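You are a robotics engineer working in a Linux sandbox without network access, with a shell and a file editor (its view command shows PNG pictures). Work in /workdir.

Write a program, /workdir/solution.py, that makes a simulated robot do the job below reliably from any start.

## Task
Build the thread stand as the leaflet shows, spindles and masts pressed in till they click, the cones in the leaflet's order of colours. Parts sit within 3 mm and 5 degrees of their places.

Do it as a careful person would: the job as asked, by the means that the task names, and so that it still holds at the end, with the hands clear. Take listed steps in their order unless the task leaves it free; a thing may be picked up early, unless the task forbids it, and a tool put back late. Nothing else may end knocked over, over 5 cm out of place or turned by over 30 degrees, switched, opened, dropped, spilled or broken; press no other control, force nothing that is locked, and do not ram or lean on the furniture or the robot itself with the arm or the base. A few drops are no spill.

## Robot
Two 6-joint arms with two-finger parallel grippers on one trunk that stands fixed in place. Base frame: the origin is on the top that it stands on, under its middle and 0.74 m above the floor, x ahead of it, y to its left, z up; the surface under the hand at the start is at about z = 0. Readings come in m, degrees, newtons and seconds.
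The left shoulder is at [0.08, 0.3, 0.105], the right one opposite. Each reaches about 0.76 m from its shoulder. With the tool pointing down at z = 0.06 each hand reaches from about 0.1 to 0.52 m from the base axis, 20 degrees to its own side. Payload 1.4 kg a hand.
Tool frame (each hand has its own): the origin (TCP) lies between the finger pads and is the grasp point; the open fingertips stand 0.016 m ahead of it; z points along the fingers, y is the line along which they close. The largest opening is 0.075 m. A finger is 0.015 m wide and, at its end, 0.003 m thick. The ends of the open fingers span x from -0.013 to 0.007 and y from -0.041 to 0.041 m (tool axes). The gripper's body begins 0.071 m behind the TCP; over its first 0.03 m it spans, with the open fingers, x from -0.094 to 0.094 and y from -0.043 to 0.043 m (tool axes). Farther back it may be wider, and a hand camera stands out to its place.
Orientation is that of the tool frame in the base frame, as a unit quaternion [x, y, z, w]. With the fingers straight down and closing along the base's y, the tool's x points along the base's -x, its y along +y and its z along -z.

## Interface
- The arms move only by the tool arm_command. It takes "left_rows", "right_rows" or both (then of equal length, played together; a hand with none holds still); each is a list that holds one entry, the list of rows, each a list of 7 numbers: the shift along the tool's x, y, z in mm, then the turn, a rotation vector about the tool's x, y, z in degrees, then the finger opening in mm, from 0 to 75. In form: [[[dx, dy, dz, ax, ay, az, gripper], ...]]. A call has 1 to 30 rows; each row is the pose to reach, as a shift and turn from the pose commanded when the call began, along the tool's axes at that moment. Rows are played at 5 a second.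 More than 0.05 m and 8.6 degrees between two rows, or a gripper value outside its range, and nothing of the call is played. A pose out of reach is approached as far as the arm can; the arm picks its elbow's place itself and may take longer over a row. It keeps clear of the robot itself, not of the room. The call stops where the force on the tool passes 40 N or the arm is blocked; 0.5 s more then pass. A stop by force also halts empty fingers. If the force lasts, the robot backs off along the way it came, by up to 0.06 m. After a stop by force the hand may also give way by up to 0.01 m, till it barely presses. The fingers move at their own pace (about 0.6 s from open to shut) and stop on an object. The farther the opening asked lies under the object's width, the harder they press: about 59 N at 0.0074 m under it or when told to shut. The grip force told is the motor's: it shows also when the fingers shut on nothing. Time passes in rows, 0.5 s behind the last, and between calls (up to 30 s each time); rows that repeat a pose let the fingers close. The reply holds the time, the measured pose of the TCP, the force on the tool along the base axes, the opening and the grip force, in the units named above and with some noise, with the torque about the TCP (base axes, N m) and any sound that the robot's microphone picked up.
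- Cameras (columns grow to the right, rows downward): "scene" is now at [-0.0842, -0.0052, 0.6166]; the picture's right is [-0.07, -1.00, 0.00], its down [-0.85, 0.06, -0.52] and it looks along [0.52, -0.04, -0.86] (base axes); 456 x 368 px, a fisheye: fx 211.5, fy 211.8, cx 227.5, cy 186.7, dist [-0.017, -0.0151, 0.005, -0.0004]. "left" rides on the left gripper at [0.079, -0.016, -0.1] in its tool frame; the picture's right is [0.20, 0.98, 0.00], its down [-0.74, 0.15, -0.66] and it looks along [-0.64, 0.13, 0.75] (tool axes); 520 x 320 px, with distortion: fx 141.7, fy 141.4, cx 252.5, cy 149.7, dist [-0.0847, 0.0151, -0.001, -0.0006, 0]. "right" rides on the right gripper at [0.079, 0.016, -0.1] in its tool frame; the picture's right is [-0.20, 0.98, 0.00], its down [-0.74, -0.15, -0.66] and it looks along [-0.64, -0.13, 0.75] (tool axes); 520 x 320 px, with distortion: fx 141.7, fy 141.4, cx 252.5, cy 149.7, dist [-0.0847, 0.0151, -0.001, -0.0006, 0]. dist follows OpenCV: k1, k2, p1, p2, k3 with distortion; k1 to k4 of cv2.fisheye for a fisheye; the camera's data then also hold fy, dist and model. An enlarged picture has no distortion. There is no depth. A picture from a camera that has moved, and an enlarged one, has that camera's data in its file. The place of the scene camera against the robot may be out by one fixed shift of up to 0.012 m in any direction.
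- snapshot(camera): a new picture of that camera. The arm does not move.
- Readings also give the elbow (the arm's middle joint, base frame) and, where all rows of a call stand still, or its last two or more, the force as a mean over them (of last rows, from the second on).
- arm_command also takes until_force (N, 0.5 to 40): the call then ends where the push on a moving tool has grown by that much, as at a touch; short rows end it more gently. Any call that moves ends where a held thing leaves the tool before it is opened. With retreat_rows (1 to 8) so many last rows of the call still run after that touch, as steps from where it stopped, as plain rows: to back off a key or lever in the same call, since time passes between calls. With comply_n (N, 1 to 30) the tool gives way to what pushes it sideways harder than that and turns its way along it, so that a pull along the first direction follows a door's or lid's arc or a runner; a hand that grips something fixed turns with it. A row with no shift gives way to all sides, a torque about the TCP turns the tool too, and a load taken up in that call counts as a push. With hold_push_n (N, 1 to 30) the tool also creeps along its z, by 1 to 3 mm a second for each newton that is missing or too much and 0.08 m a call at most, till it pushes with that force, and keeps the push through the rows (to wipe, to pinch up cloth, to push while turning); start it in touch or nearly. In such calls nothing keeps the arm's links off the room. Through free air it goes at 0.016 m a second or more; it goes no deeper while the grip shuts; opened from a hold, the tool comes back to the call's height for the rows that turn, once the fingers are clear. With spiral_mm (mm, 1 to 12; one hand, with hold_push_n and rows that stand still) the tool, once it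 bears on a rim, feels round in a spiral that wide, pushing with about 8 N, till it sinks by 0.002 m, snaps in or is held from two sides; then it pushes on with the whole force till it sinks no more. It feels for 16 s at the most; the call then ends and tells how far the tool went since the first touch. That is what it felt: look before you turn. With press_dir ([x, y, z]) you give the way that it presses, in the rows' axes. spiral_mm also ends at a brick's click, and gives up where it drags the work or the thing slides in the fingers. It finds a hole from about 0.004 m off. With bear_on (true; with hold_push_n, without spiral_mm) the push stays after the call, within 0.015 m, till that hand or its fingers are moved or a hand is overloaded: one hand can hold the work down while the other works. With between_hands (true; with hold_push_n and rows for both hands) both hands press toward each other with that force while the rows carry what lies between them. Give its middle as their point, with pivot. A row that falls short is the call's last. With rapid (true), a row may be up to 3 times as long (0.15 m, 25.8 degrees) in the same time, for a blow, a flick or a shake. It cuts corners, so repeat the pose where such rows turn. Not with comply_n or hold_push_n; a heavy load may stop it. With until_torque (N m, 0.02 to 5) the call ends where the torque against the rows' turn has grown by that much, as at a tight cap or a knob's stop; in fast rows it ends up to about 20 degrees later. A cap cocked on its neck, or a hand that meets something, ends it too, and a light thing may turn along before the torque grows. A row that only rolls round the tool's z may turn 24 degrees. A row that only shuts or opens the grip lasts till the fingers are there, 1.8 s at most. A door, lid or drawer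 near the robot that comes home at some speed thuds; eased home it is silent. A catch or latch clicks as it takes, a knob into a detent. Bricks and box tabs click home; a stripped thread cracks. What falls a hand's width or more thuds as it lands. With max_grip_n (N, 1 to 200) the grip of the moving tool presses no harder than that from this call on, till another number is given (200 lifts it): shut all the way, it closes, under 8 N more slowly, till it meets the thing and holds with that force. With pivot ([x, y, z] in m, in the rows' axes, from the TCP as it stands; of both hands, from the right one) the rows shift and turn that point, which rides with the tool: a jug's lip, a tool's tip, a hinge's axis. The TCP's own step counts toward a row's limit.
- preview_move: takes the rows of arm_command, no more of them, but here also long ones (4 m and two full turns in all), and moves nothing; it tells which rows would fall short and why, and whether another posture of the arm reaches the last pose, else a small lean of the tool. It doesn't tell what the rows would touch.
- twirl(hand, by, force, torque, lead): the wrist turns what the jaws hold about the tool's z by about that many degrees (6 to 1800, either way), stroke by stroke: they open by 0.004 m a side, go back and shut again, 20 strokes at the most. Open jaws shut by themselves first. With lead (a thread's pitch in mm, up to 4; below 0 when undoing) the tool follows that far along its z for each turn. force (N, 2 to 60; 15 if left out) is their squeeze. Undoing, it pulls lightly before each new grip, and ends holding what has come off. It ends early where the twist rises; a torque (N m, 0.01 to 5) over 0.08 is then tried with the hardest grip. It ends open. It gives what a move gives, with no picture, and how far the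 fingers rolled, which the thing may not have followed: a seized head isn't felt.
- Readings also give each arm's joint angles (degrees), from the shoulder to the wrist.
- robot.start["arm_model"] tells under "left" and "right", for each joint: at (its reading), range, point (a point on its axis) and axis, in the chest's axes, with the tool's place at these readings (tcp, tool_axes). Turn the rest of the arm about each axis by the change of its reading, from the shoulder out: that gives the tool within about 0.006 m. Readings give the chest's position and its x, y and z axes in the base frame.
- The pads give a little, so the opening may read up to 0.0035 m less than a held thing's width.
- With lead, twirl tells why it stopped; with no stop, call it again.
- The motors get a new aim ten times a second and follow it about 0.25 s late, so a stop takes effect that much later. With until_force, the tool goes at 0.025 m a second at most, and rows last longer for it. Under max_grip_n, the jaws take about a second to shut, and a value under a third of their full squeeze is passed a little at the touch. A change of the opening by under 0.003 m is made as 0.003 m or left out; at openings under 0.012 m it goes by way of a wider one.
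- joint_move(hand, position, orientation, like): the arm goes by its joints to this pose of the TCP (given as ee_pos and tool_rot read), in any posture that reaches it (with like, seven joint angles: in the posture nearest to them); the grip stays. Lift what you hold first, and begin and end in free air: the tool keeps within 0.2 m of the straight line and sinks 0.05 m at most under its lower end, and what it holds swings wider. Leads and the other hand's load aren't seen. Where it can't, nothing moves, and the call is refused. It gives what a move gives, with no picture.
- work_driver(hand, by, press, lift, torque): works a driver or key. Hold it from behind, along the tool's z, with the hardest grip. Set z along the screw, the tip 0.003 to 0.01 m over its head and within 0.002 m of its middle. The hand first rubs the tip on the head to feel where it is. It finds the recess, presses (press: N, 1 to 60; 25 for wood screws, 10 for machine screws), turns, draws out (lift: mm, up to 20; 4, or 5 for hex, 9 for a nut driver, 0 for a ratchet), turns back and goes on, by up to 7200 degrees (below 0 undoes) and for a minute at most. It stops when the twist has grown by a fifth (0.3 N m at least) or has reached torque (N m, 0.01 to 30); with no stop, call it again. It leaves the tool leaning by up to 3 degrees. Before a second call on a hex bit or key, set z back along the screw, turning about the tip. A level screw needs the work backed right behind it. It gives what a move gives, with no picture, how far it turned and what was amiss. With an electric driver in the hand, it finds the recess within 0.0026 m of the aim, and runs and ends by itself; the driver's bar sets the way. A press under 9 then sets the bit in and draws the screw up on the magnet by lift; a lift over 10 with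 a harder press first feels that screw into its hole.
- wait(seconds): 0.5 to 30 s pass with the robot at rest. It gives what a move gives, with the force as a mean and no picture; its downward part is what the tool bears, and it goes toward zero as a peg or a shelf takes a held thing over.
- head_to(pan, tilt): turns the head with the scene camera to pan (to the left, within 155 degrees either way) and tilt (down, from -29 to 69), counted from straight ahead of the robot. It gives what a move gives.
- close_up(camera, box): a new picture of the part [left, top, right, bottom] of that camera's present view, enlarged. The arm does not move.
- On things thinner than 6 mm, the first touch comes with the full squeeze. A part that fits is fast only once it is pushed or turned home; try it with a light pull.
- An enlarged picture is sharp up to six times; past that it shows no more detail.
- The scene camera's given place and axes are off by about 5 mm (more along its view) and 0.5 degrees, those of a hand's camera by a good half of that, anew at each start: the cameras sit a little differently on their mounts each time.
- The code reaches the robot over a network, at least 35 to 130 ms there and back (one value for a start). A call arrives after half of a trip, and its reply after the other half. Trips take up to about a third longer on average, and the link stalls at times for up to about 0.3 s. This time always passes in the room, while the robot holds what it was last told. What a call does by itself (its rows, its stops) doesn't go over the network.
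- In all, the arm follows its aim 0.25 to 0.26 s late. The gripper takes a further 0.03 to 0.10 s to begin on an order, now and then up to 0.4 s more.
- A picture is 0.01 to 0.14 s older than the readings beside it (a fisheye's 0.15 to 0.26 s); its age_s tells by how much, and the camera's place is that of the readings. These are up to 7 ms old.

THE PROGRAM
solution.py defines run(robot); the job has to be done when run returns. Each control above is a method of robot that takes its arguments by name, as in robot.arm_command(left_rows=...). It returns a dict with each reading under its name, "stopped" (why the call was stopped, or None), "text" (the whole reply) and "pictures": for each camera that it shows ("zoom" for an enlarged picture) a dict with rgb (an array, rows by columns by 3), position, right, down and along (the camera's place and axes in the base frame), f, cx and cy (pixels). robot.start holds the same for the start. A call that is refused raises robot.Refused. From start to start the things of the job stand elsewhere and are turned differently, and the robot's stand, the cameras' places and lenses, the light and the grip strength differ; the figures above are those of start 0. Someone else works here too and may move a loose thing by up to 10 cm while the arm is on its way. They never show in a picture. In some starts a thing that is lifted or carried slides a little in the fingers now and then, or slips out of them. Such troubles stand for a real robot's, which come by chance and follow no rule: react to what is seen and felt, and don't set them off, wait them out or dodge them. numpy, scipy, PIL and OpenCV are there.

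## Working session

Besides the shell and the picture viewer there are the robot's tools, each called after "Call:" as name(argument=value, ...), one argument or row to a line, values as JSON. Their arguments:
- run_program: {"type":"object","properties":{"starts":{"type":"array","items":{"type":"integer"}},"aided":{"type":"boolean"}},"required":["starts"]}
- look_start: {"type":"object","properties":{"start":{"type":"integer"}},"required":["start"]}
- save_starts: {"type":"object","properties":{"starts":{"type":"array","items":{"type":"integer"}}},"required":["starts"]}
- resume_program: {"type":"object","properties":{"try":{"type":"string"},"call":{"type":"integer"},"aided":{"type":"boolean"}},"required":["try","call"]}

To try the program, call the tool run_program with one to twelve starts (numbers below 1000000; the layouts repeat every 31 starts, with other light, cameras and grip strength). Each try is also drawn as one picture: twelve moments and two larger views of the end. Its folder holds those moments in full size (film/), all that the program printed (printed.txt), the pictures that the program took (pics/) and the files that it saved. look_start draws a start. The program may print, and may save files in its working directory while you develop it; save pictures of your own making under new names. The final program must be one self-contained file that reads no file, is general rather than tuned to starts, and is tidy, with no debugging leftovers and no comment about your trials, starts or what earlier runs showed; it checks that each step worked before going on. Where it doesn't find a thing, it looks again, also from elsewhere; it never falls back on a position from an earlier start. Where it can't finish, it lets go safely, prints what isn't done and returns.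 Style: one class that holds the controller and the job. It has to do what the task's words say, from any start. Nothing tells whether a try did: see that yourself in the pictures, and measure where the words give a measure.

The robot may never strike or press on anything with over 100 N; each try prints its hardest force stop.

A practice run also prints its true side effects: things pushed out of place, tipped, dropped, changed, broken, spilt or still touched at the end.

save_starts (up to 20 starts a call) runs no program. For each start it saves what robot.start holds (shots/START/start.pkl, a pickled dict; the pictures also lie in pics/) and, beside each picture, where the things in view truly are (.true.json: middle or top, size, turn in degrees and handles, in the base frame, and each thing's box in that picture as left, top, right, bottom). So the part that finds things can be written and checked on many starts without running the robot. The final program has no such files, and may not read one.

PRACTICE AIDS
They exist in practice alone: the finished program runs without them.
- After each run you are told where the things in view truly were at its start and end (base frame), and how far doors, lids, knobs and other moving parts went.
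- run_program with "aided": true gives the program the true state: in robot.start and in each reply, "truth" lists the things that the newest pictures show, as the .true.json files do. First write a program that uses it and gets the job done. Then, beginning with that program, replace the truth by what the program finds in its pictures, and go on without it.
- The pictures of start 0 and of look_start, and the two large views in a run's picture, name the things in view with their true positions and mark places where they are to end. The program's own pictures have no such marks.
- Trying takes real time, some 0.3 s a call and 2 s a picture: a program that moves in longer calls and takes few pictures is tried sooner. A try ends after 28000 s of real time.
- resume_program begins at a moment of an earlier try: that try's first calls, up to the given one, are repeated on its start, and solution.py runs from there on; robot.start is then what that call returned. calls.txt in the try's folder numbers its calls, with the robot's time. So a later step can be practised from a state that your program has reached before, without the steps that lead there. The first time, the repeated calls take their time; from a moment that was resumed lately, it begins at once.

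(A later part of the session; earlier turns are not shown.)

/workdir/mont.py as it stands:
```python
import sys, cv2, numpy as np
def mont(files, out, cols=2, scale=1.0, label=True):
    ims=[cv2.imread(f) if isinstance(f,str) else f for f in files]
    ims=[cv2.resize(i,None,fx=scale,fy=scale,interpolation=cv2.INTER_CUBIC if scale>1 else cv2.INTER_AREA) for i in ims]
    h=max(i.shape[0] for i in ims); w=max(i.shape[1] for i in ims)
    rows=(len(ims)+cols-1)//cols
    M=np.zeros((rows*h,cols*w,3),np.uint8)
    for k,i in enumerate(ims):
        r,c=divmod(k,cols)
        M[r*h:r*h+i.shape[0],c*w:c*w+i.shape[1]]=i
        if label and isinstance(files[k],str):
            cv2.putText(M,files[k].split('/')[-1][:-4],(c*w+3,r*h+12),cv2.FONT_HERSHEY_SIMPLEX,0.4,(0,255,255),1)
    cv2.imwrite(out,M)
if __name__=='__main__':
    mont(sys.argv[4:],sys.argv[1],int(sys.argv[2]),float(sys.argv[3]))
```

View /workdir/runs/009_start10/film.png

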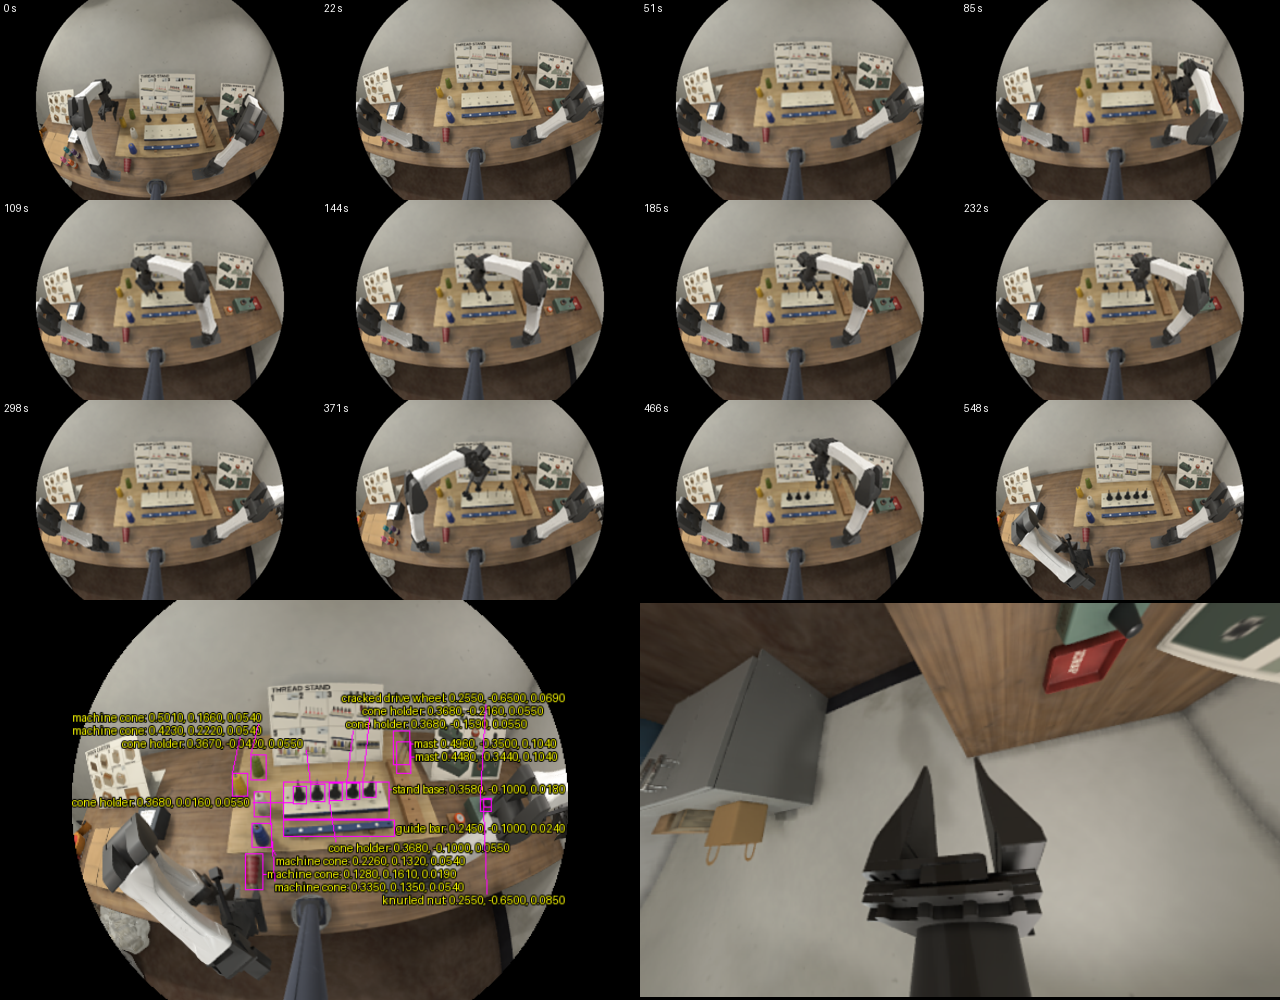

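```bash
cd /workdir && sed -n '120,361p' runs/009_start10/log.txt | grep -v -E 'reg True|fingers|travel right p\[   8|press|\.py|\^' | cut -c1-200 | tail -130
```

```text
 219   glide [ 408.7 -346.2  102.4] err [ 0.5 -0.3  1.2] F [-0.2 -0.3  0.9] w 29.9
 219   settle 0 [-0.5  0.3 -1.2]
 221   glide [ 409.5 -346.3  142.7] err [-1.4 -0.2 -3.1] F [ 0.5  0.7 -1.3] w 4.9
 222   travel right p[ 366.8 -212.3  130.3] hd 20 tilt 40 err [-2.   0.3 -1. ] 0.1s
 226    fit spindle steel d [ 0.9  0.9 -1.2] [ 0.6 -0.2 -0. ] match 0.72 seen 0.59 nv 2 c [ 364.7 -212.2   96.3] lean 0.7 TRUE none
 227   glide [ 366.1 -212.3  117.5] err [-1.3 -0.1 -1. ] F [0.3 0.  0.4] w 4.9
 230    fit spindle steel d [ 0.1  0.1 -0.3] [ 0.2 -0.1  0. ] match 0.69 seen 0.60 nv 2 c [ 365.4 -212.8   83.1] lean 0.4 TRUE none
 234   settle 4 [0.1 0.3 0.3]
 237    fit spindle steel d [ 0.3  0.1 -0.3] [-0.   0.1  0. ] match 0.73 seen 0.61 nv 2 c [ 366.6 -212.7   84.1] lean 0.4 TRUE none
 238   glide [ 365.7 -212.3  105.1] err [-0.2 -0.   2. ] F [0.6 0.5 2.6] w 4.9
 241    TEXT ['heard: snap'] None
 244   glide [ 314.  -229.9  151.4] err [-0.7  0.6 -1. ] F [-0.1  0.5 -1.6] w 29.9
 245 === FILL holder 1 black
 247 plan holder [479.  -63.5  30. ] 1.3s cost 2.0 right grip [ 0.  0. 34.] | take 0.3 p[479.1 -63.5  39. ] hd 60 tilt 20 open 47 | put 1.5 p[368.3  19.6  64. ] hd 40 tilt 20
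 249   travel right p[466.5 -85.8 109.5] hd 60 tilt 20 err [ 1.  -1.8  2.8] 0.4s
 250   reg False [0. 0. 0.] 3
 252    fit holder black d [-2.9  0.5  3.3] [ 0.2 -0.3 -0. ] match 0.52 seen 1.00 nv 2 c [476.  -63.1  33.3] lean 0.3 TRUE err [-2.1  0.1  2.3] tilt 0
 253   glide [466.5 -79.8  95.2] err [-0.4 -0.2  1.5] F [ 0.1 -0.1  1.8] w 47.0
 254   glide [476.  -63.1  42.3] err [ 0.3 -0.9  2.7] F [-0.1  0.6  1.1] w 47.0
 255   settle 1 [ 0.4  0.3 -1.8]
 257   glide [476.3 -62.6  84. ] err [-1.1 -0.7 -6.7] F [-0.5 -0.3 -1.6] w 21.2
 258   travel right p[368.7  20.  165.7] hd 40 tilt 20 err [-1.6 -1.8  2.3] 0.1s
 262    fit holder black d [-0.   0.3 -1.5] [ 0.7 -0.4 -0. ] match 0.48 seen 0.68 nv 2 c [366.3  17.5 156.7] lean 1.2 TRUE err [-1.4 -0.1  0.7] tilt 0
 263   glide [369.   20.1 153.2] err [-0.9 -1.2 -0.8] F [-2.5 -2.  -0.8] w 21.2
 266    fit holder black d [ 0.1  0.1 -0.2] [ 0.1  0.1 -0. ] match 0.60 seen 0.68 nv 2 c [367.7  18.1 139.3] lean 0.2 TRUE err [-1.1 -0.5  1.3] tilt 1
 268   settle 2 [-0.6 -0.1 -1.3]
 271    fit holder black d [ 0.3  0.3 -0.4] [ 0.1 -0.2  0.1] match 0.56 seen 0.68 nv 2 c [368.9  19.9 141.6] lean 0.6 TRUE err [-0.9 -0.8  0.6] tilt 1
 272   glide [368.6  19.8 140.9] err [-0.  -0.7 -4.4] F [3.3 2.1 1. ] w 21.2
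 273   glide [368.6  19.8  68.9] err [-0.2 -0.  -0.9] F [1.7 1.6 2.1] w 21.2
 275   glide [348.4   3.6 138.2] err [ 0.8 -1.  -1.8] F [ 0.6  0.  -1.7] w 47.0
 277 === FILL holder 2 black
 279 plan holder [481.4  48.7  30.8] 1.4s cost 2.6 left grip [ 0.  0. 42.] | take 0.0 p[481.7  48.7  47.8] hd -31 tilt 24 open 45 | put 1.5 p[367.8 -38.4  72. ] hd -60 tilt 25
 281   travel left p[455.4  64.6 116.3] hd -31 tilt 24 err [-2.3 -0.5  1.5] 0.8s
 282   reg False [0. 0. 0.] 1
 284    fit holder black d [-1.   0.2 -0.6] [ 0.6 -4.8 -0. ] match 0.36 seen 0.99 nv 2 c [478.4  48.6  30.2] lean 3.9 TRUE err [-2.6 -0.2 -0.8] tilt 0
 285   glide [457.5  60.3  98.5] err [-1.3  1.8 -7.6] F [ 2.8 -1.8  0.5] w 44.9
 286   glide [477.2  48.4  47.2] err [-0.5  1.   3.4] F [ 2.4 -0.8  1.3] w 44.9
 288   settle 2 [ 1.  -0.9 -1.2]
 290   glide [477.8  48.5  89.1] err [-1.7  1.1 -6.4] F [-0.6  0.  -1.2] w 19.4
 291   travel left p[368.2 -38.8 173.9] hd -40 tilt 25 err [-0.2  0.6 -4. ] 0.1s
 295    fit holder black d [-0.9  0.   0.1] [1.3 3.7 0. ] match 0.54 seen 0.72 nv 2 c [369.8 -36.4 149.5] lean 4.4 TRUE err [ 0.5 -0.1 -1.5] tilt 4
 296   glide [366.4 -37.7 159.8] err [-0.5  0.3 -3.8] F [ 2.  -0.8  1.2] w 19.4
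 299    fit holder black d [-0.5  0.4  0.3] [-0.2 -0.2  0. ] match 0.59 seen 0.71 nv 2 c [367.6 -37.6 137.2] lean 0.4 TRUE err [ 0.3 -0.3 -0.8] tilt 1
 306   settle 7 [-0.  -0.  -0.3]
 309    fit holder black d [-0.   0.3  0.1] [ 0.1 -0.2 -0.1] match 0.55 seen 0.71 nv 2 c [367.5 -38.3 141.7] lean 0.2 TRUE err [ 0.2  0.  -0.3] tilt 1
 310   glide [367.2 -38.5 146.4] err [-0.3  1.2 -1. ] F [ 2.3 -1.9  0.9] w 19.4
 311   glide [367.2 -38.5  74.4] err [-0.2 -0.   1.9] F [ 0.4 -0.6  0.7] w 19.4
 313   glide [342.5 -17.8 143.4] err [ 0.2  0.2 -3.1] F [-0.6  0.2 -1.1] w 36.5
 315   travel left p[  8.4 667.3 288.7] hd 98 tilt 33 err [1.2 1.  0.8] 0.7s
 315 === FILL holder 3 black
 317 plan holder [ 468.9 -213.5   30.6] 1.9s cost 2.3 right grip [ 0.  0. 42.] | take 0.1 p[ 468.8 -213.5   47.6] hd 28 tilt 10 open 45 | put 1.8 p[367.3 -96.4  72. ] hd 20 tilt 10
 319   travel right p[ 457.  -219.9  121.4] hd 28 tilt 10 err [-0.1 -1.9 -1.1] 0.3s
 322    fit holder black d [-0.5  0.9  2.4] [0.3 0.2 0. ] match 0.50 seen 1.00 nv 2 c [ 468.5 -212.8   33. ] lean 0.3 TRUE err [-0.4  0.4  2. ] tilt 0
 323   glide [ 459.6 -217.6  105.4] err [ 0.1  0.  -0.4] F [ 1.1 -0.1  2.6] w 44.1
 324   glide [ 468.5 -212.8   50. ] err [ 0.9 -0.2  2.3] F [-0.1 -0.8  0.4] w 44.1
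 325   settle 1 [ 0.9  0.4 -0.5]
 327   glide [ 466.3 -213.3   89.4] err [-1.3 -0.2 -3.2] F [-0.6 -0.3 -0.6] w 21.2
 328   travel right p[365.3 -97.1 171.4] hd 20 tilt 9 err [ 1.5 -0.3 -0.3] 0.1s
 332    fit holder black d [-1.9 -0.9 -0.3] [-0.5 -0.  -0. ] match 0.77 seen 0.68 nv 2 c [366.6 -97.4 155.1] lean 0.2 TRUE err [-1.3 -0.1  2.1] tilt 0
 333   glide [367.2 -96.5 157.6] err [ 0.4 -0.1 -2.5] F [2.4 2.  1.9] w 21.2
 336    fit holder black d [ 0.2  0.1 -0.5] [-0.1  0.1 -0.2] match 0.80 seen 0.69 nv 2 c [367.9 -95.9 137.4] lean 0.7 TRUE err [-1.  -0.5  1.4] tilt 1
 342   settle 6 [0.2 0.1 1.1]
 345    fit holder black d [-0.2 -0.   0.5] [ 0.1 -0.3  0. ] match 0.82 seen 0.68 nv 2 c [367.  -96.5 140.5] lean 0.5 TRUE err [-1.9 -0.1  1.5] tilt 0
 346   glide [367.3 -96.5 144.6] err [-0.1  0.2 -0.7] F [2.3 1.3 0.6] w 21.2
 347   glide [367.3 -96.5  72.6] err [-0.3  0.1  0.4] F [-0.8  0.   0.9] w 21.2
 349   glide [ 355.2 -100.4  146.9] err [ 0.8 -1.6 -2.6] F [ 0.1  0.8 -1.8] w 36.2
 351 === FILL holder 4 black
 353 plan holder [ 442.2 -413.4   30.9] 3.2s cost 2.2 right grip [ 0.  0. 42.] | take 0.1 p[ 442.3 -413.4   47.9] hd -30 tilt 15 open 45 | put 1.5 p[ 366.9 -154.4   72. ] hd 10 tilt 15
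 354   travel right p[ 425.7 -403.9  120.4] hd -30 tilt 15 err [ 1.8 -0.1  0.4] 0.1s
 354   reg False [0. 0. 0.] 1
 356    fit holder black d [ 1.9 -1.6 -1.8] [ 0.  -0.1 -0. ] match 0.56 seen 0.92 nv 2 c [ 444.1 -415.    29.1] lean 0.2 TRUE err [ 1.7 -2.  -1.9] tilt 0
 357   glide [ 431.7 -407.8  100.5] err [1.3 2.2 0.5] F [-0.4  0.6  1.6] w 45.2
 358   glide [ 444.2 -415.    46.1] err [ 0.2 -0.3  1.7] F [-0.9  2.1  2.6] w 45.2
 358   settle 0 [-0.2  0.3 -1.7]
 360   glide [ 444.7 -415.9   85.8] err [-1.4  0.4 -5.2] F [-0.1 -0.6 -1.5] w 20.6
 361   travel right p[ 367.8 -154.2  171.7] hd 10 tilt 15 err [-0.  -1.6 -0.5] 0.6s
 365    fit holder black d [-2.7 -1.1  2. ] [-0.9  0.   0. ] match 0.65 seen 0.64 nv 2 c [ 363.8 -156.6  157.4] lean 0.9 TRUE err [-0.6 -0.3  0.4] tilt 1
 366   glide [ 370.4 -153.7  155.8] err [-0.5 -0.1 -2. ] F [-0.2  1.1  0.7] w 20.3
 369    fit holder black d [-0.4 -0.1  0.5] [-0.2 -0.6 -0.2] match 0.77 seen 0.64 nv 2 c [ 365.7 -154.5  139.6] lean 0.8 TRUE err [-1.7 -0.1  0.6] tilt 1
 370   glide [ 371.2 -153.7  142.2] err [-0.5 -0.5  0.2] F [-0.7  0.6  1.4] w 20.3
 371   glide [ 371.2 -153.7   70.2] err [ 0.1 -0.7  0. ] F [-0.5  0.4  2.5] w 20.3
 373   glide [ 352.1 -157.9  141.6] err [ 0.8  0.3 -1.5] F [-0.3 -0.6 -1.5] w 36.5
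 375 === FILL holder 5 black
 377 plan holder [ 567.7 -372.    31.1] 3.5s cost 3.7 right grip [ 0.  0. 34.] | take 1.5 p[ 567.5 -371.6   40. ] hd 43 tilt 24 open 38 | put 1.7 p[ 366.4 -212.4   64. ] hd 10 tilt 25
 379   travel right p[ 545.3 -392.3  108.6] hd 43 tilt 24 err [-0.7 -4.   3.8] 0.3s
 380   reg False [0. 0. 0.] 2
 382    fit holder black d [-2.1  2.7  3.6] [3.2 1.3 0. ] match 0.40 seen 0.83 nv 2 c [ 566.2 -370.7   34.7] lean 0.4 TRUE err [-1.5  0.2  3.7] tilt 0
 383   glide [ 549.5 -386.3   95.2] err [-0.2 -1.   3.4] F [-5.4  0.3 -1. ] w 36.5
 384   glide [ 566.2 -370.8   43.7] err [0.8 0.1 3.6] F [-0.2 -0.1  0.4] w 36.5
 387   settle 3 [-0.5 -0.3 -0.8]
 389   glide [ 567.8 -371.    81.8] err [0.7 0.2 1.9] F [-4.2  1.1 -0.7] w 23.2
 390   travel right p[ 367.3 -212.2  162.1] hd 10 tilt 25 err [ 0.6 -2.8 -0.8] 2.4s
 394    fit holder black d [ 1.3  0.2 -1.6] [-0.1 -0.3  0.1] match 0.72 seen 0.66 nv 2 c [ 368.  -214.8  152.7] lean 0.1 TRUE err [-1.  -0.4  0.7] tilt 1
 395   glide [ 366.1 -212.5  149.7] err [-0.2 -1.4 -0.5] F [1.  0.9 0.1] w 23.2
 398    fit holder black d [ 0.1 -0.1  0. ] [-0.1 -0.3  0.1] match 0.70 seen 0.66 nv 2 c [ 366.  -214.2  140.6] lean 0.4 TRUE err [-1.   0.2  0.6] tilt 1
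 399   settle 1 [0.  0.3 0.8]
 402    fit holder black d [0. 0. 0.] [0. 0. 0.] match 0.67 seen 0.66 nv 2 c [ 366.3 -212.5  140.4] lean 0.3 TRUE err [-1.7 -0.2  0.4] tilt 1
 403   glide [ 366.2 -212.4  136.6] err [-0.5 -0.  -1.5] F [ 0.7 -1.2  0.6] w 23.2
 404   glide [ 366.2 -212.4   64.6] err [-0.2  0.2 -0.5] F [-0.4  0.2  2.4] w 22.9
 406   glide [ 334.7 -217.6  132. ] err [ 0.6 -0.2 -1.3] F [-0.7 -1.  -1.1] w 38.0
 407 === FILL cone 1 red
 409 plan cone [129.2 166.9  19.2] 1.6s cost 10.1 left grip [ 0.  0. 66.] | take 4.2 p[110.8 166.9  17.6] hd -1 tilt 40 open 60 | put 0.8 p[368.3  19.6 100. ] hd -60 tilt 55
 411   travel left p[ 62.8 167.8  75.3] hd -1 tilt 40 err [ 0.4  1.  -0.8] 0.6s
 414    fit cone red d [0.6 0.3 0.5] [ 0.1 -2.4 -0.7] match 0.49 seen 0.92 nv 2 c [130.  167.7  17.7] lean 97.1 TRUE err [ 0.1  1.2 -1.3] tilt 95
 415    TEXT ["left hand out of reach, approached as far as the arm can: row 1 (row 1: the arm would meet the robot's body; short by 0.012 m and 2.0 degrees)"] None
 415 HITCH in play the left arm stopped: out of reach
 415 Traceback (most recent call last):
    try: job.run()
    self.fill(slot)
    try: r=f(s,*a,**k)
    arm, grip = self.take(part, onward, plan)
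    self.glide(arm, shifted(T, 0.75 * way.free))
    try: r=f(s,*a,**k)
    self.follow(arm, [blend(start, T, (k + 1) / count) for k in range(count)])
    self.play(arm, commands + commands[-1:])
    try: r=f(s,*a,**k)
    raise Hitch(f"the {arm.hand} arm stopped: {reply['stopped'] or 'out of reach'}")
<run_path>.Hitch: the left arm stopped: out of reach

 416 END stand base [ -9.5   0.  -12. ] 0
 416 END cone holder [-0.5 58.  25. ] 0
 416 END cone holder [ 0.5  0.  25. ] 0
 416 END cone holder [  0.5 116.   25. ] 0
 416 END cone holder [  0.5 -59.   25. ] 0
 416 END cone holder [   0.5 -116.    25. ] 0
 416 END spindle [  0.5 116.   35. ] 0
 416 END spindle [ 0.5 58.  35. ] 0
 416 END spindle [ 0.5  0.  35. ] 0
 416 END spindle [  0.5 -58.   35. ] 0
 416 done ['cone 1', 'cone 2', 'cone 3', 'cone 4', 'cone 5', 'mast 1', 'mast 2', 'the guide bar']
```

```bash
cd /workdir && grep -E 'press|snap|FILL|HITCH|END' runs/009_start2/log.txt | cut -c1-120; grep -A14 'FILL holder' runs/009_start2/log.txt | cut -c1-220; sed -n '/FILL holder/,$p' runs/009_start2/log.txt | sed -n '15,24p' | cut -c1-200; ls runs/009_start2/dbg | tail -5
```

```text
  55 === FILL spindle 1 steel
  89    press [-0.  -0.2  6.6] F [1.  1.6 5. ] w 4.5
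  90    press [-0.  -0.7  3.6] F [1.6 2.2 8.3] w 4.5
  91    TEXT ['heard: snap'] None
  91    press [-0.4 -1.4 -0.2] F [0.4 0.5 9.4] w 4.5
  92    press [ 0.1 -0.4  0.8] F [2.6 3.1 4.1] w 4.5
  96 === FILL spindle 2 steel
 123    press [-0.3 -0.7 10.4] F [-0.8  0.1  3.9] w 4.5
 124    press [-0.2 -0.9  5.5] F [0.5 1.5 9.1] w 4.5
 125    TEXT ['heard: snap'] None
 125    press [-0.7 -0.9  0.8] F [0.9 0.9 9.2] w 4.5
 126    press [-0.3  0.2  2.6] F [-1.6 -1.  -0.3] w 4.5
 130 === FILL spindle 3 steel
 151    press [ 0.4 -0.7  6.3] F [1.1 0.5 3.7] w 4.5
 152    press [ 0.1 -0.8  3.9] F [1.5 0.5 7.2] w 4.5
 153    TEXT ['heard: snap'] None
 153    press [-0.8 -0.8 -0.3] F [ 1.8  2.1 10.5] w 4.5
 154    press [0.2 0.1 0.5] F [2.1 1.2 3.8] w 4.5
 157 === FILL spindle 4 steel
 179    press [ 0.1 -0.4  9.7] F [0.2 0.5 3.8] w 5.0
 180    press [-0.4 -1.1  5.2] F [-0.3  1.5  3.7] w 5.0
 181    press [-0.8 -1.3  2.8] F [ 1.4  0.4 10.5] w 5.0
 182    TEXT ['heard: snap'] None
 182    press [-1.7 -1.8 -1.6] F [ 1.1  1.4 11.1] w 5.0
 183    press [0.5 0.  0.4] F [1.8 0.1 2. ] w 5.0
 186 === FILL spindle 5 steel
 251    press [-0.6 -1.1 10.1] F [0.1 0.1 3.5] w 5.0
 252    press [-1.2 -1.2  5.8] F [ 1.6 -0.1  5.6] w 5.0
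 253    TEXT ['heard: snap'] None
 253    press [-2.6 -1.8 -0.1] F [3.3 0.8 7.9] w 5.0
 254    press [-0.4 -0.5  1.3] F [0.1 0.3 0.8] w 5.0
 257 === FILL holder 1 black
 276 HITCH in fill holder 1 is not to be seen in the fingers
 277 END stand base [ -9.5   0.  -12. ] 0
 277 END cone holder [ -0.5 115.  120. ] 1
 277 END spindle [ -1.5 116.   35. ] 0
 277 END spindle [-0.5 58.  35. ] 0
 277 END spindle [-0.5  0.  35. ] 0
 257 === FILL holder 1 black
 259 plan holder [478.7 -21.8  30.4] 1.2s cost 2.0 right grip [ 0.  0. 34.] | take 0.2 p[478.7 -21.9  39.4] hd 60 tilt 20 open 47 | put 1.5 p[365.7  19.4  64. ] hd 41 tilt 20
 261   travel right p[465.8 -44.1 109.9] hd 60 tilt 20 err [2.  0.6 0.7] 0.4s
 262   reg False [0. 0. 0.] 1
 264    fit holder black d [-2.7  0.2  3.4] [ 0.2 -0.3  0. ] match 0.52 seen 0.97 nv 2 c [475.9 -21.8  33.8] lean 0.4 TRUE err [-1.   0.1  2.8] tilt 0
 265   glide [466.2 -38.5  95.7] err [-0.3  0.7  2.1] F [1.5 0.  1.1] w 47.0
 266   glide [475.8 -21.8  42.8] err [ 0.9 -0.5  2.7] F [ 0.2 -0.6  0.9] w 47.0
 267   settle 1 [ 0.   0.5 -0.5]
 268   fingers 21.3
 269   glide [475.7 -21.9  83.2] err [0.7 1.  3.9] F [-0.9 -1.6 -2. ] w 21.3
 270   travel right p[365.5  19.3 164.4] hd 41 tilt 20 err [-0.1 -1.4 -1.6] 0.1s
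 272   reg True [ 0.2 -0.4  0.2] 1
 274    fit holder black d [ 1.2  0.8 -1.6] [ 1.  -0.9 -0.1] match 0.31 seen 0.66 nv 2 c [366.5  18.  151.9] lean 0.9 TRUE err [ 1.3 -0.5  1.9] tilt 1
 276    fit holder black d [ 2.1  1.6 -2.8] [ 0.7 -0.4  0. ] match 0.32 seen 0.65 nv 2 c [367.7  18.9 150.7] lean 0.5 TRUE err [2.5 0.5 0.7] tilt 1
 276 HITCH in fill holder 1 is not to be seen in the fingers
 276 HITCH in fill holder 1 is not to be seen in the fingers
 276 Traceback (most recent call last):
  File "solution.py", line 1753, in run
    try: job.run()
         ~~~~~~~^^
  File "solution.py", line 1654, in run
    self.fill(slot)
    ~~~~~~~~~^^^^^^
  File "solution.py", line 1709, in g
    try: r=f(s,*a,**k)
0245_033_spindle.jpg
0249_034_spindle.jpg
0264_035_holder.jpg
0274_036_holder.jpg
0276_037_holder.jpg
```

```bash
cd /workdir && python3 mont.py view/a.jpg 2 0.8 runs/009_start2/dbg/0264_035_holder.jpg runs/009_start2/dbg/0274_036_holder.jpg runs/009_start10/dbg/0284*holder.jpg runs/009_start10/dbg/0414*cone.jpg runs/009_start10/dbg/0062*.jpg runs/009_start10/dbg/0115*.jpg; ls view | head -3; sed -n '/FILL spindle 5/,/press/p' runs/009_start2/log.txt | cut -c1-200
```

```text
a.jpg
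a.png
b.png
 186 === FILL spindle 5 steel
 188 plan spindle [ 414.8 -345.5   70.5] 5.1s cost 1.9 right grip [ 0.  0. 82.] | take 0.8 p[ 415.2 -345.9  102. ] hd 3 tilt 24 open 30 | put 0.0 p[ 369.3 -212.6   93. ] hd 11 tilt 25
 189   travel right p[ 384.4 -347.7  170.4] hd 3 tilt 24 err [ 0.6 -2.4 -1.4] 0.1s
 190   reg True [-0.2 -0.1 -0.4] 1
 192    fit spindle steel d [ 0.6 -1.2 -0.1] [-0.6 -0.2  0. ] match 0.66 seen 0.69 nv 2 c [ 415.2 -346.1   70.4] lean 0.5 TRUE err [-0.7 -0.2 -0.6] tilt 0
 193   glide [ 392.4 -347.5  153.1] err [ 0.7 -1.1  0.7] F [ 0.1 -0.6  1.2] w 30.0
 194   glide [ 415.5 -346.2  101.9] err [-0.3  0.5 -0.6] F [-0.2 -0.9  1.6] w 30.0
 194   settle 0 [ 0.3 -0.5  0.6]
 195   fingers 5.0
 196   glide [ 415.  -346.1  140.5] err [ 0.7 -0.6 -2.7] F [-0.9  0.7 -1.1] w 5.0
 197   travel right p[ 368.4 -212.7  128.6] hd 11 tilt 25 err [-2.  -1.4 -2.6] 0.1s
 199   reg True [-0.2  0.  -0. ] 0
 201    fit spindle steel d [ 0.9 -0.9 -0.7] [-0.6 -0.8  0.1] match 0.72 seen 0.59 nv 2 c [ 367.  -214.4   95.2] lean 0.7 TRUE none
 202   glide [ 368.6 -212.7  115.3] err [-1.5  0.3 -0.3] F [-0.3 -0.3  1.2] w 5.0
 203   reg True [ 0.2 -0.1  0.1] 1
 205    fit spindle steel d [-0.1 -0.  -0.5] [-0.   0.1 -0. ] match 0.69 seen 0.58 nv 2 c [ 368.  -212.4   83.9] lean 0.2 TRUE none
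 206   settle 1 [-0.3  0.1  0.3]
 207   reg True [-0.3  0.4 -0.1] 10
 209    fit spindle steel d [0.  0.  0.3] [-0. -0. -0.] match 0.68 seen 0.59 nv 2 c [ 369.1 -212.1   84.4] lean 0.2 TRUE none
 210   glide [ 368.7 -212.7  102.5] err [-1.2  0.2  7. ] F [ 0.5 -0.2  8.3] w 5.0
 211   glide [ 368.7 -212.7  123.5] err [-0.7  0.3 -2.8] F [-1.9 -0.3 -0.5] w 5.0
 213   reg True [ 0.1 -0.3 -0.3] 2
 215    fit spindle steel d [-0.6 -0.   0.7] [-0.  -0.1 -0. ] match 0.71 seen 0.58 nv 2 c [ 368.3 -212.5   90.2] lean 0.3 TRUE none
 216   glide [ 369.3 -212.7  114.7] err [-1.5 -0.7 -1.6] F [0.2 0.9 1.1] w 5.0
 217   reg True [ 0.2 -0.9  0. ] 9
 219    fit spindle steel d [ 0.7 -0.  -0.4] [-0.  -0.1 -0.1] match 0.70 seen 0.58 nv 2 c [ 368.7 -213.9   82.6] lean 0.2 TRUE none
 221   settle 2 [0.1 0.6 0.6]
 222   reg True [-0.2  0.7  0.2] 7
 224    fit spindle steel d [-0.1 -0.  -0.4] [-0.   0.1 -0. ] match 0.70 seen 0.59 nv 2 c [ 368.9 -212.6   83.7] lean 0.2 TRUE none
 225   glide [ 368.7 -212.7  102.5] err [-0.9 -1.1  6.4] F [ 0.5 -0.5  7.6] w 5.0
 226   glide [ 368.7 -212.7  123.5] err [-1.1 -0.5 -1.6] F [-1.9 -0.1 -1.2] w 5.0
 228   reg True [ 0.  -0.5 -0. ] 1
 230    fit spindle steel d [-0.   0.   0.6] [-0.   0.1  0. ] match 0.73 seen 0.57 nv 2 c [ 368.8 -213.4   91.5] lean 0.7 TRUE none
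 231   glide [ 368.6 -212.7  114.9] err [-1.7 -1.4 -1.9] F [2.  0.9 0.7] w 5.0
 232   reg True [0.2 0.  0.2] 1
 234    fit spindle steel d [ 0.1  0.  -0.1] [ 0.1 -0.5 -0.1] match 0.69 seen 0.59 nv 2 c [ 367.8 -213.7   82.7] lean 0.1 TRUE none
 236   settle 2 [ 0.3 -0.   0.3]
 237   reg True [-0.1  0.  -0.3] 4
 239    fit spindle steel d [ 0.1 -0.  -0.6] [-0.1  0.6  0.1] match 0.68 seen 0.58 nv 2 c [ 369.2 -212.7   83.3] lean 0.3 TRUE none
 240   glide [ 368.2 -212.7  102.6] err [-0.6 -0.6  5.9] F [ 1.5 -0.5  4.6] w 5.0
 241   glide [ 368.2 -212.7  123.6] err [ 0.3 -0.5 -1.6] F [-1.1 -0.7 -1.4] w 5.0
 243   reg True [ 0.1 -0.   0.3] 1
 245    fit spindle steel d [-0.1 -0.   0.6] [-0. -0. -0.] match 0.70 seen 0.57 nv 2 c [ 369.5 -213.    91.8] lean 0.2 TRUE none
 246   glide [ 368.3 -212.7  114.9] err [1.2 0.2 0.5] F [ 0.4 -0.4  1.4] w 5.0
 247   reg True [-0.2  0.1 -0.1] 1
 249    fit spindle steel d [-0.6 -0.   0.3] [-0.   0.1 -0.1] match 0.65 seen 0.57 nv 2 c [ 369.9 -212.4   85.1] lean 0.3 TRUE none
 250   glide [ 368.9 -212.7  101.6] err [ 0.  -0.5  2.3] F [ 1.2 -0.4  1.2] w 5.0
 251    press [-0.6 -1.1 10.1] F [0.1 0.1 3.5] w 5.0
```

View /workdir/view/a.jpg

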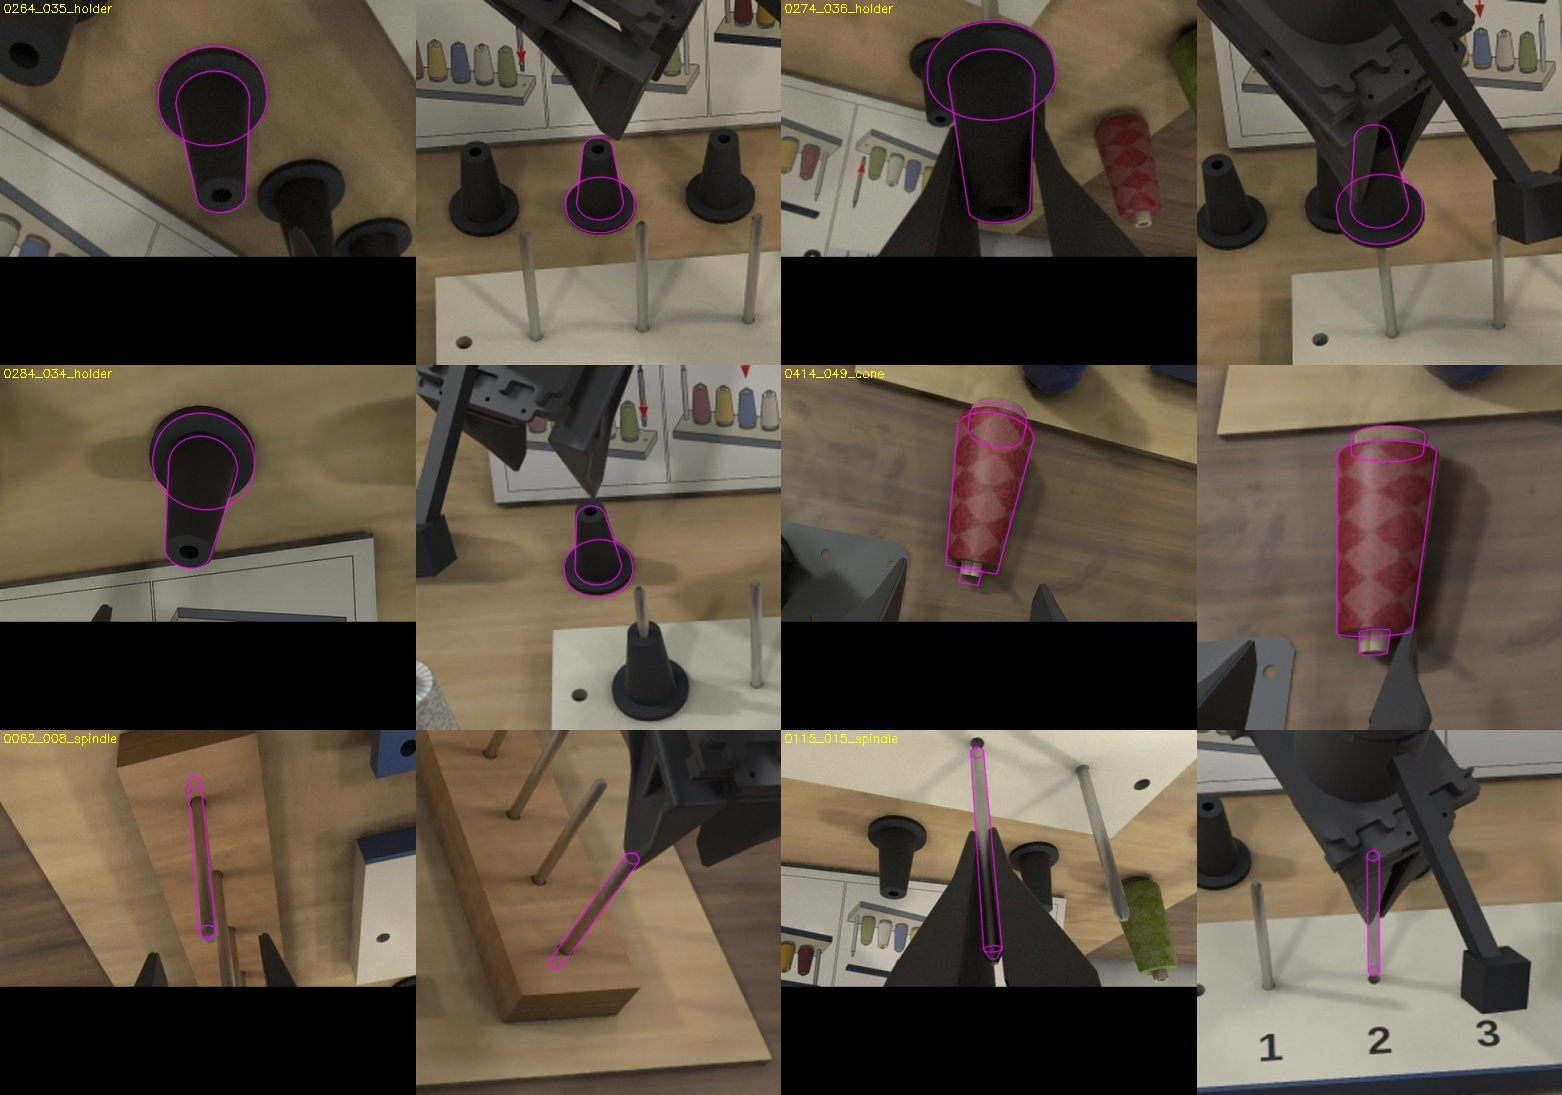

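```bash
cd /workdir && python3 - <<'E'
import cv2,glob,numpy as np
ims=[]
for n in ('0209','0224','0239','0249'):
    im=cv2.imread(glob.glob(f'runs/009_start2/dbg/{n}*.jpg')[0]); ims.append(im)
cv2.imwrite('view/a.jpg',np.vstack([np.hstack(ims[:2]),np.hstack(ims[2:])]))
E
cat src/30_base.py | head -60; cat src/20_view.py
```

```text
# ---------------------------------------------------------------- the stand's base
# Its frame: origin at the middle hole on the top face, x away from the numbers, y toward number 1.

MAT_Z, BASE_Z = 0.006, 0.030
BASE_FRONT, BASE_BACK, BASE_HALF = -0.063, 0.047, 0.170
SPINDLE_HOLES = np.array([[0.0, 0.058 * k, 0.0] for k in (2, 1, 0, -1, -2)])
MAST_HOLES = np.array([[0.0, 0.155, 0.0], [0.0, -0.155, 0.0]])
NUMBERS = np.array([[-0.0417, 0.1158, 0], [-0.0412, 0.0580, 0], [-0.0410, -0.0006, 0],
                    [-0.0407, -0.0585, 0], [-0.0405, -0.1160, 0]])
BASE_MARKS = np.vstack([SPINDLE_HOLES, MAST_HOLES, NUMBERS])
IS_NUMBER = np.arange(12) >= 7
BASE_CORNERS = np.array([[x, y, 0.0] for x in (BASE_FRONT, BASE_BACK) for y in (-BASE_HALF, BASE_HALF)])


def grid(xs, ys, z=0.0):
    return np.stack(np.broadcast_arrays(np.asarray(xs)[:, None], np.asarray(ys)[None, :], z), -1).astype(float)


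def disc(radius):
    n = 2 * max(1, int(round(radius))) + 1
    return cv2.getStructuringElement(cv2.MORPH_ELLIPSE, (n, n))


def pale_ratio(rgb):
    return (rgb[..., 2] + 2.0) / (rgb[..., 0] + 2.0)


def dark_marks(view, frame, reach, step):
    """Holes and numbers on a pale face in the plane of `frame`: rows of x, y, is it a number."""
    xs = np.arange(BASE_FRONT - reach, BASE_BACK + reach, step)
    ys = np.arange(-BASE_HALF - reach, BASE_HALF + reach, step)
    P = apply(frame, grid(xs, ys))
    rgb, shown = view.sample(P), view.shows(P)
    grey = cv2.GaussianBlur(rgb[..., :2].mean(-1), (0, 0), 0.0004 / step)
    size = int(0.015 / step) | 1
    ground = cv2.morphologyEx(grey, cv2.MORPH_CLOSE, np.ones((size, size), np.uint8))
    dark = 1 - grey / (ground + 1)
    count, labels, stats, _ = cv2.connectedComponentsWithStats((dark > 0.2).astype(np.uint8))
    marks, pad = [], int(0.004 / step)
    for k in range(1, count):
        c, r, w, h, area = stats[k]
        if not 0.004 < min(w, h) * step or max(w, h) * step > 0.032 or min(r, c) < pad:
            continue
        box = np.s_[r - pad:r + h + pad, c - pad:c + w + pad]
        body = (labels[box] == k).astype(np.uint8)
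        core = cv2.dilate(body, disc(0.0015 / step)) > 0
        rim = (cv2.dilate(body, disc(0.003 / step)) > 0) & ~core
        if not shown[box][rim].all():
            continue
        low, level = np.percentile(grey[box][rim], [3, 50])
        if level < 60 or low < 0.8 * level or not 0.66 < np.median(pale_ratio(rgb[box][rim])) < 1.15:
            continue
        number = max(w, h) * step > 0.0145
        depth = 1 - grey[box] / level
        if depth[core].max() < 0.25:
            continue
        weight = np.clip(depth - 0.07, 0, 1.0 if number else 0.25) * core
        i, j = ndimage.center_of_mass(weight)


# ---------------------------------------------------------------- pictures

class View:
    """A picture with its camera. The pose T has the picture's right, down and along as its axes."""

    def __init__(self, data, T=None, white=None):
        self.data, self.white = data, white
        self.cover, self.maps = [], {}
        self.rgb = np.ascontiguousarray(data['rgb'][..., :3])
        self.h, self.w = self.rgb.shape[:2]
        self.T = camera_pose(data) if T is None else T
        self.f = np.array([data['f'], data.get('fy', data['f'])], float)
        self.c = np.array([data['cx'], data['cy']], float)
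        self.dist = None if data.get('dist') is None else np.asarray(data['dist'], float)
        self.fisheye = data.get('model') == 'fisheye'

    @property
    def eye(self):
        return self.T[:3, 3]

    def moved(self, T):
        return View(self.data, T, self.white)

    def project(self, P):
        q = (np.asarray(P, float) - self.eye) @ self.T[:3, :3]
        z = np.maximum(q[..., 2:], 1e-4)
        n = q[..., :2] / z
        if self.dist is not None:
            r2 = (n * n).sum(-1, keepdims=True)
            k = self.dist
            if self.fisheye:
                r = np.sqrt(r2) + 1e-12
                t = np.arctan(r)
                n = n / r * t * (1 + k[0] * t ** 2 + k[1] * t ** 4 + k[2] * t ** 6 + k[3] * t ** 8)
            else:
                x, y = n[..., :1], n[..., 1:]
                skew = np.concatenate([2 * k[2] * x * y + k[3] * (r2 + 2 * x * x),
                                       k[2] * (r2 + 2 * y * y) + 2 * k[3] * x * y], -1)
                n = n * (1 + k[0] * r2 + k[1] * r2 ** 2 + k[4] * r2 ** 3) + skew
        return n * self.f + self.c

    def rays(self, uv):
        uv = np.asarray(uv, float)
        n = (uv - self.c) / self.f
        if self.dist is not None:
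            flat, K = n.reshape(-1, 1, 2), np.eye(3)
            if self.fisheye:
                n = cv2.fisheye.undistortPoints(flat, K, self.dist)
            else:
                n = cv2.undistortPointsIter(flat, K, self.dist, None, None, (cv2.TERM_CRITERIA_COUNT, 30, 0))
            n = n.reshape(uv.shape)
        d = np.concatenate([n, np.ones_like(n[..., :1])], -1) @ self.T[:3, :3].T
        return d / np.linalg.norm(d, axis=-1, keepdims=True)

    def on_plane(self, uv, point, normal=UP):
        d = self.rays(uv)
        return self.eye + d * (((np.asarray(point) - self.eye) @ normal) / (d @ normal))[..., None]

    def at_height(self, uv, z):
        return self.on_plane(uv, [0, 0, z])

    def shows(self, P, margin=2):
        uv = self.project(P)
        ahead = (np.asarray(P, float) - self.eye) @ self.T[:3, 2] > 0.01
        return ahead & (uv >= margin).all(-1) & (uv[..., 0] < self.w - 1 - margin) & (uv[..., 1] < self.h - 1 - margin)

    def pixel_size(self, P):
        """Metres that one pixel spans at this point."""
        return float((np.asarray(P) - self.eye) @ self.T[:3, 2] / self.f[0])

    def sample(self, P, image=None):
        """Colours at a grid of points in the room."""
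        return sample(self.rgb if image is None else image, self.project(P))


def camera_pose(data):
    u, _, vt = np.linalg.svd(np.array([data['right'], data['down'], data['along']], float).T)
    return pose(data['position'], u @ vt)


def sample(image, uv):
    uv = np.asarray(uv, np.float32)
    flat = uv.reshape(-1, uv.shape[-2] if uv.ndim > 1 else 1, 2)
    out = cv2.remap(image.astype(np.float32), flat, None, cv2.INTER_LINEAR, borderMode=cv2.BORDER_REPLICATE)
    return out.reshape(uv.shape[:-1] + image.shape[2:])
```

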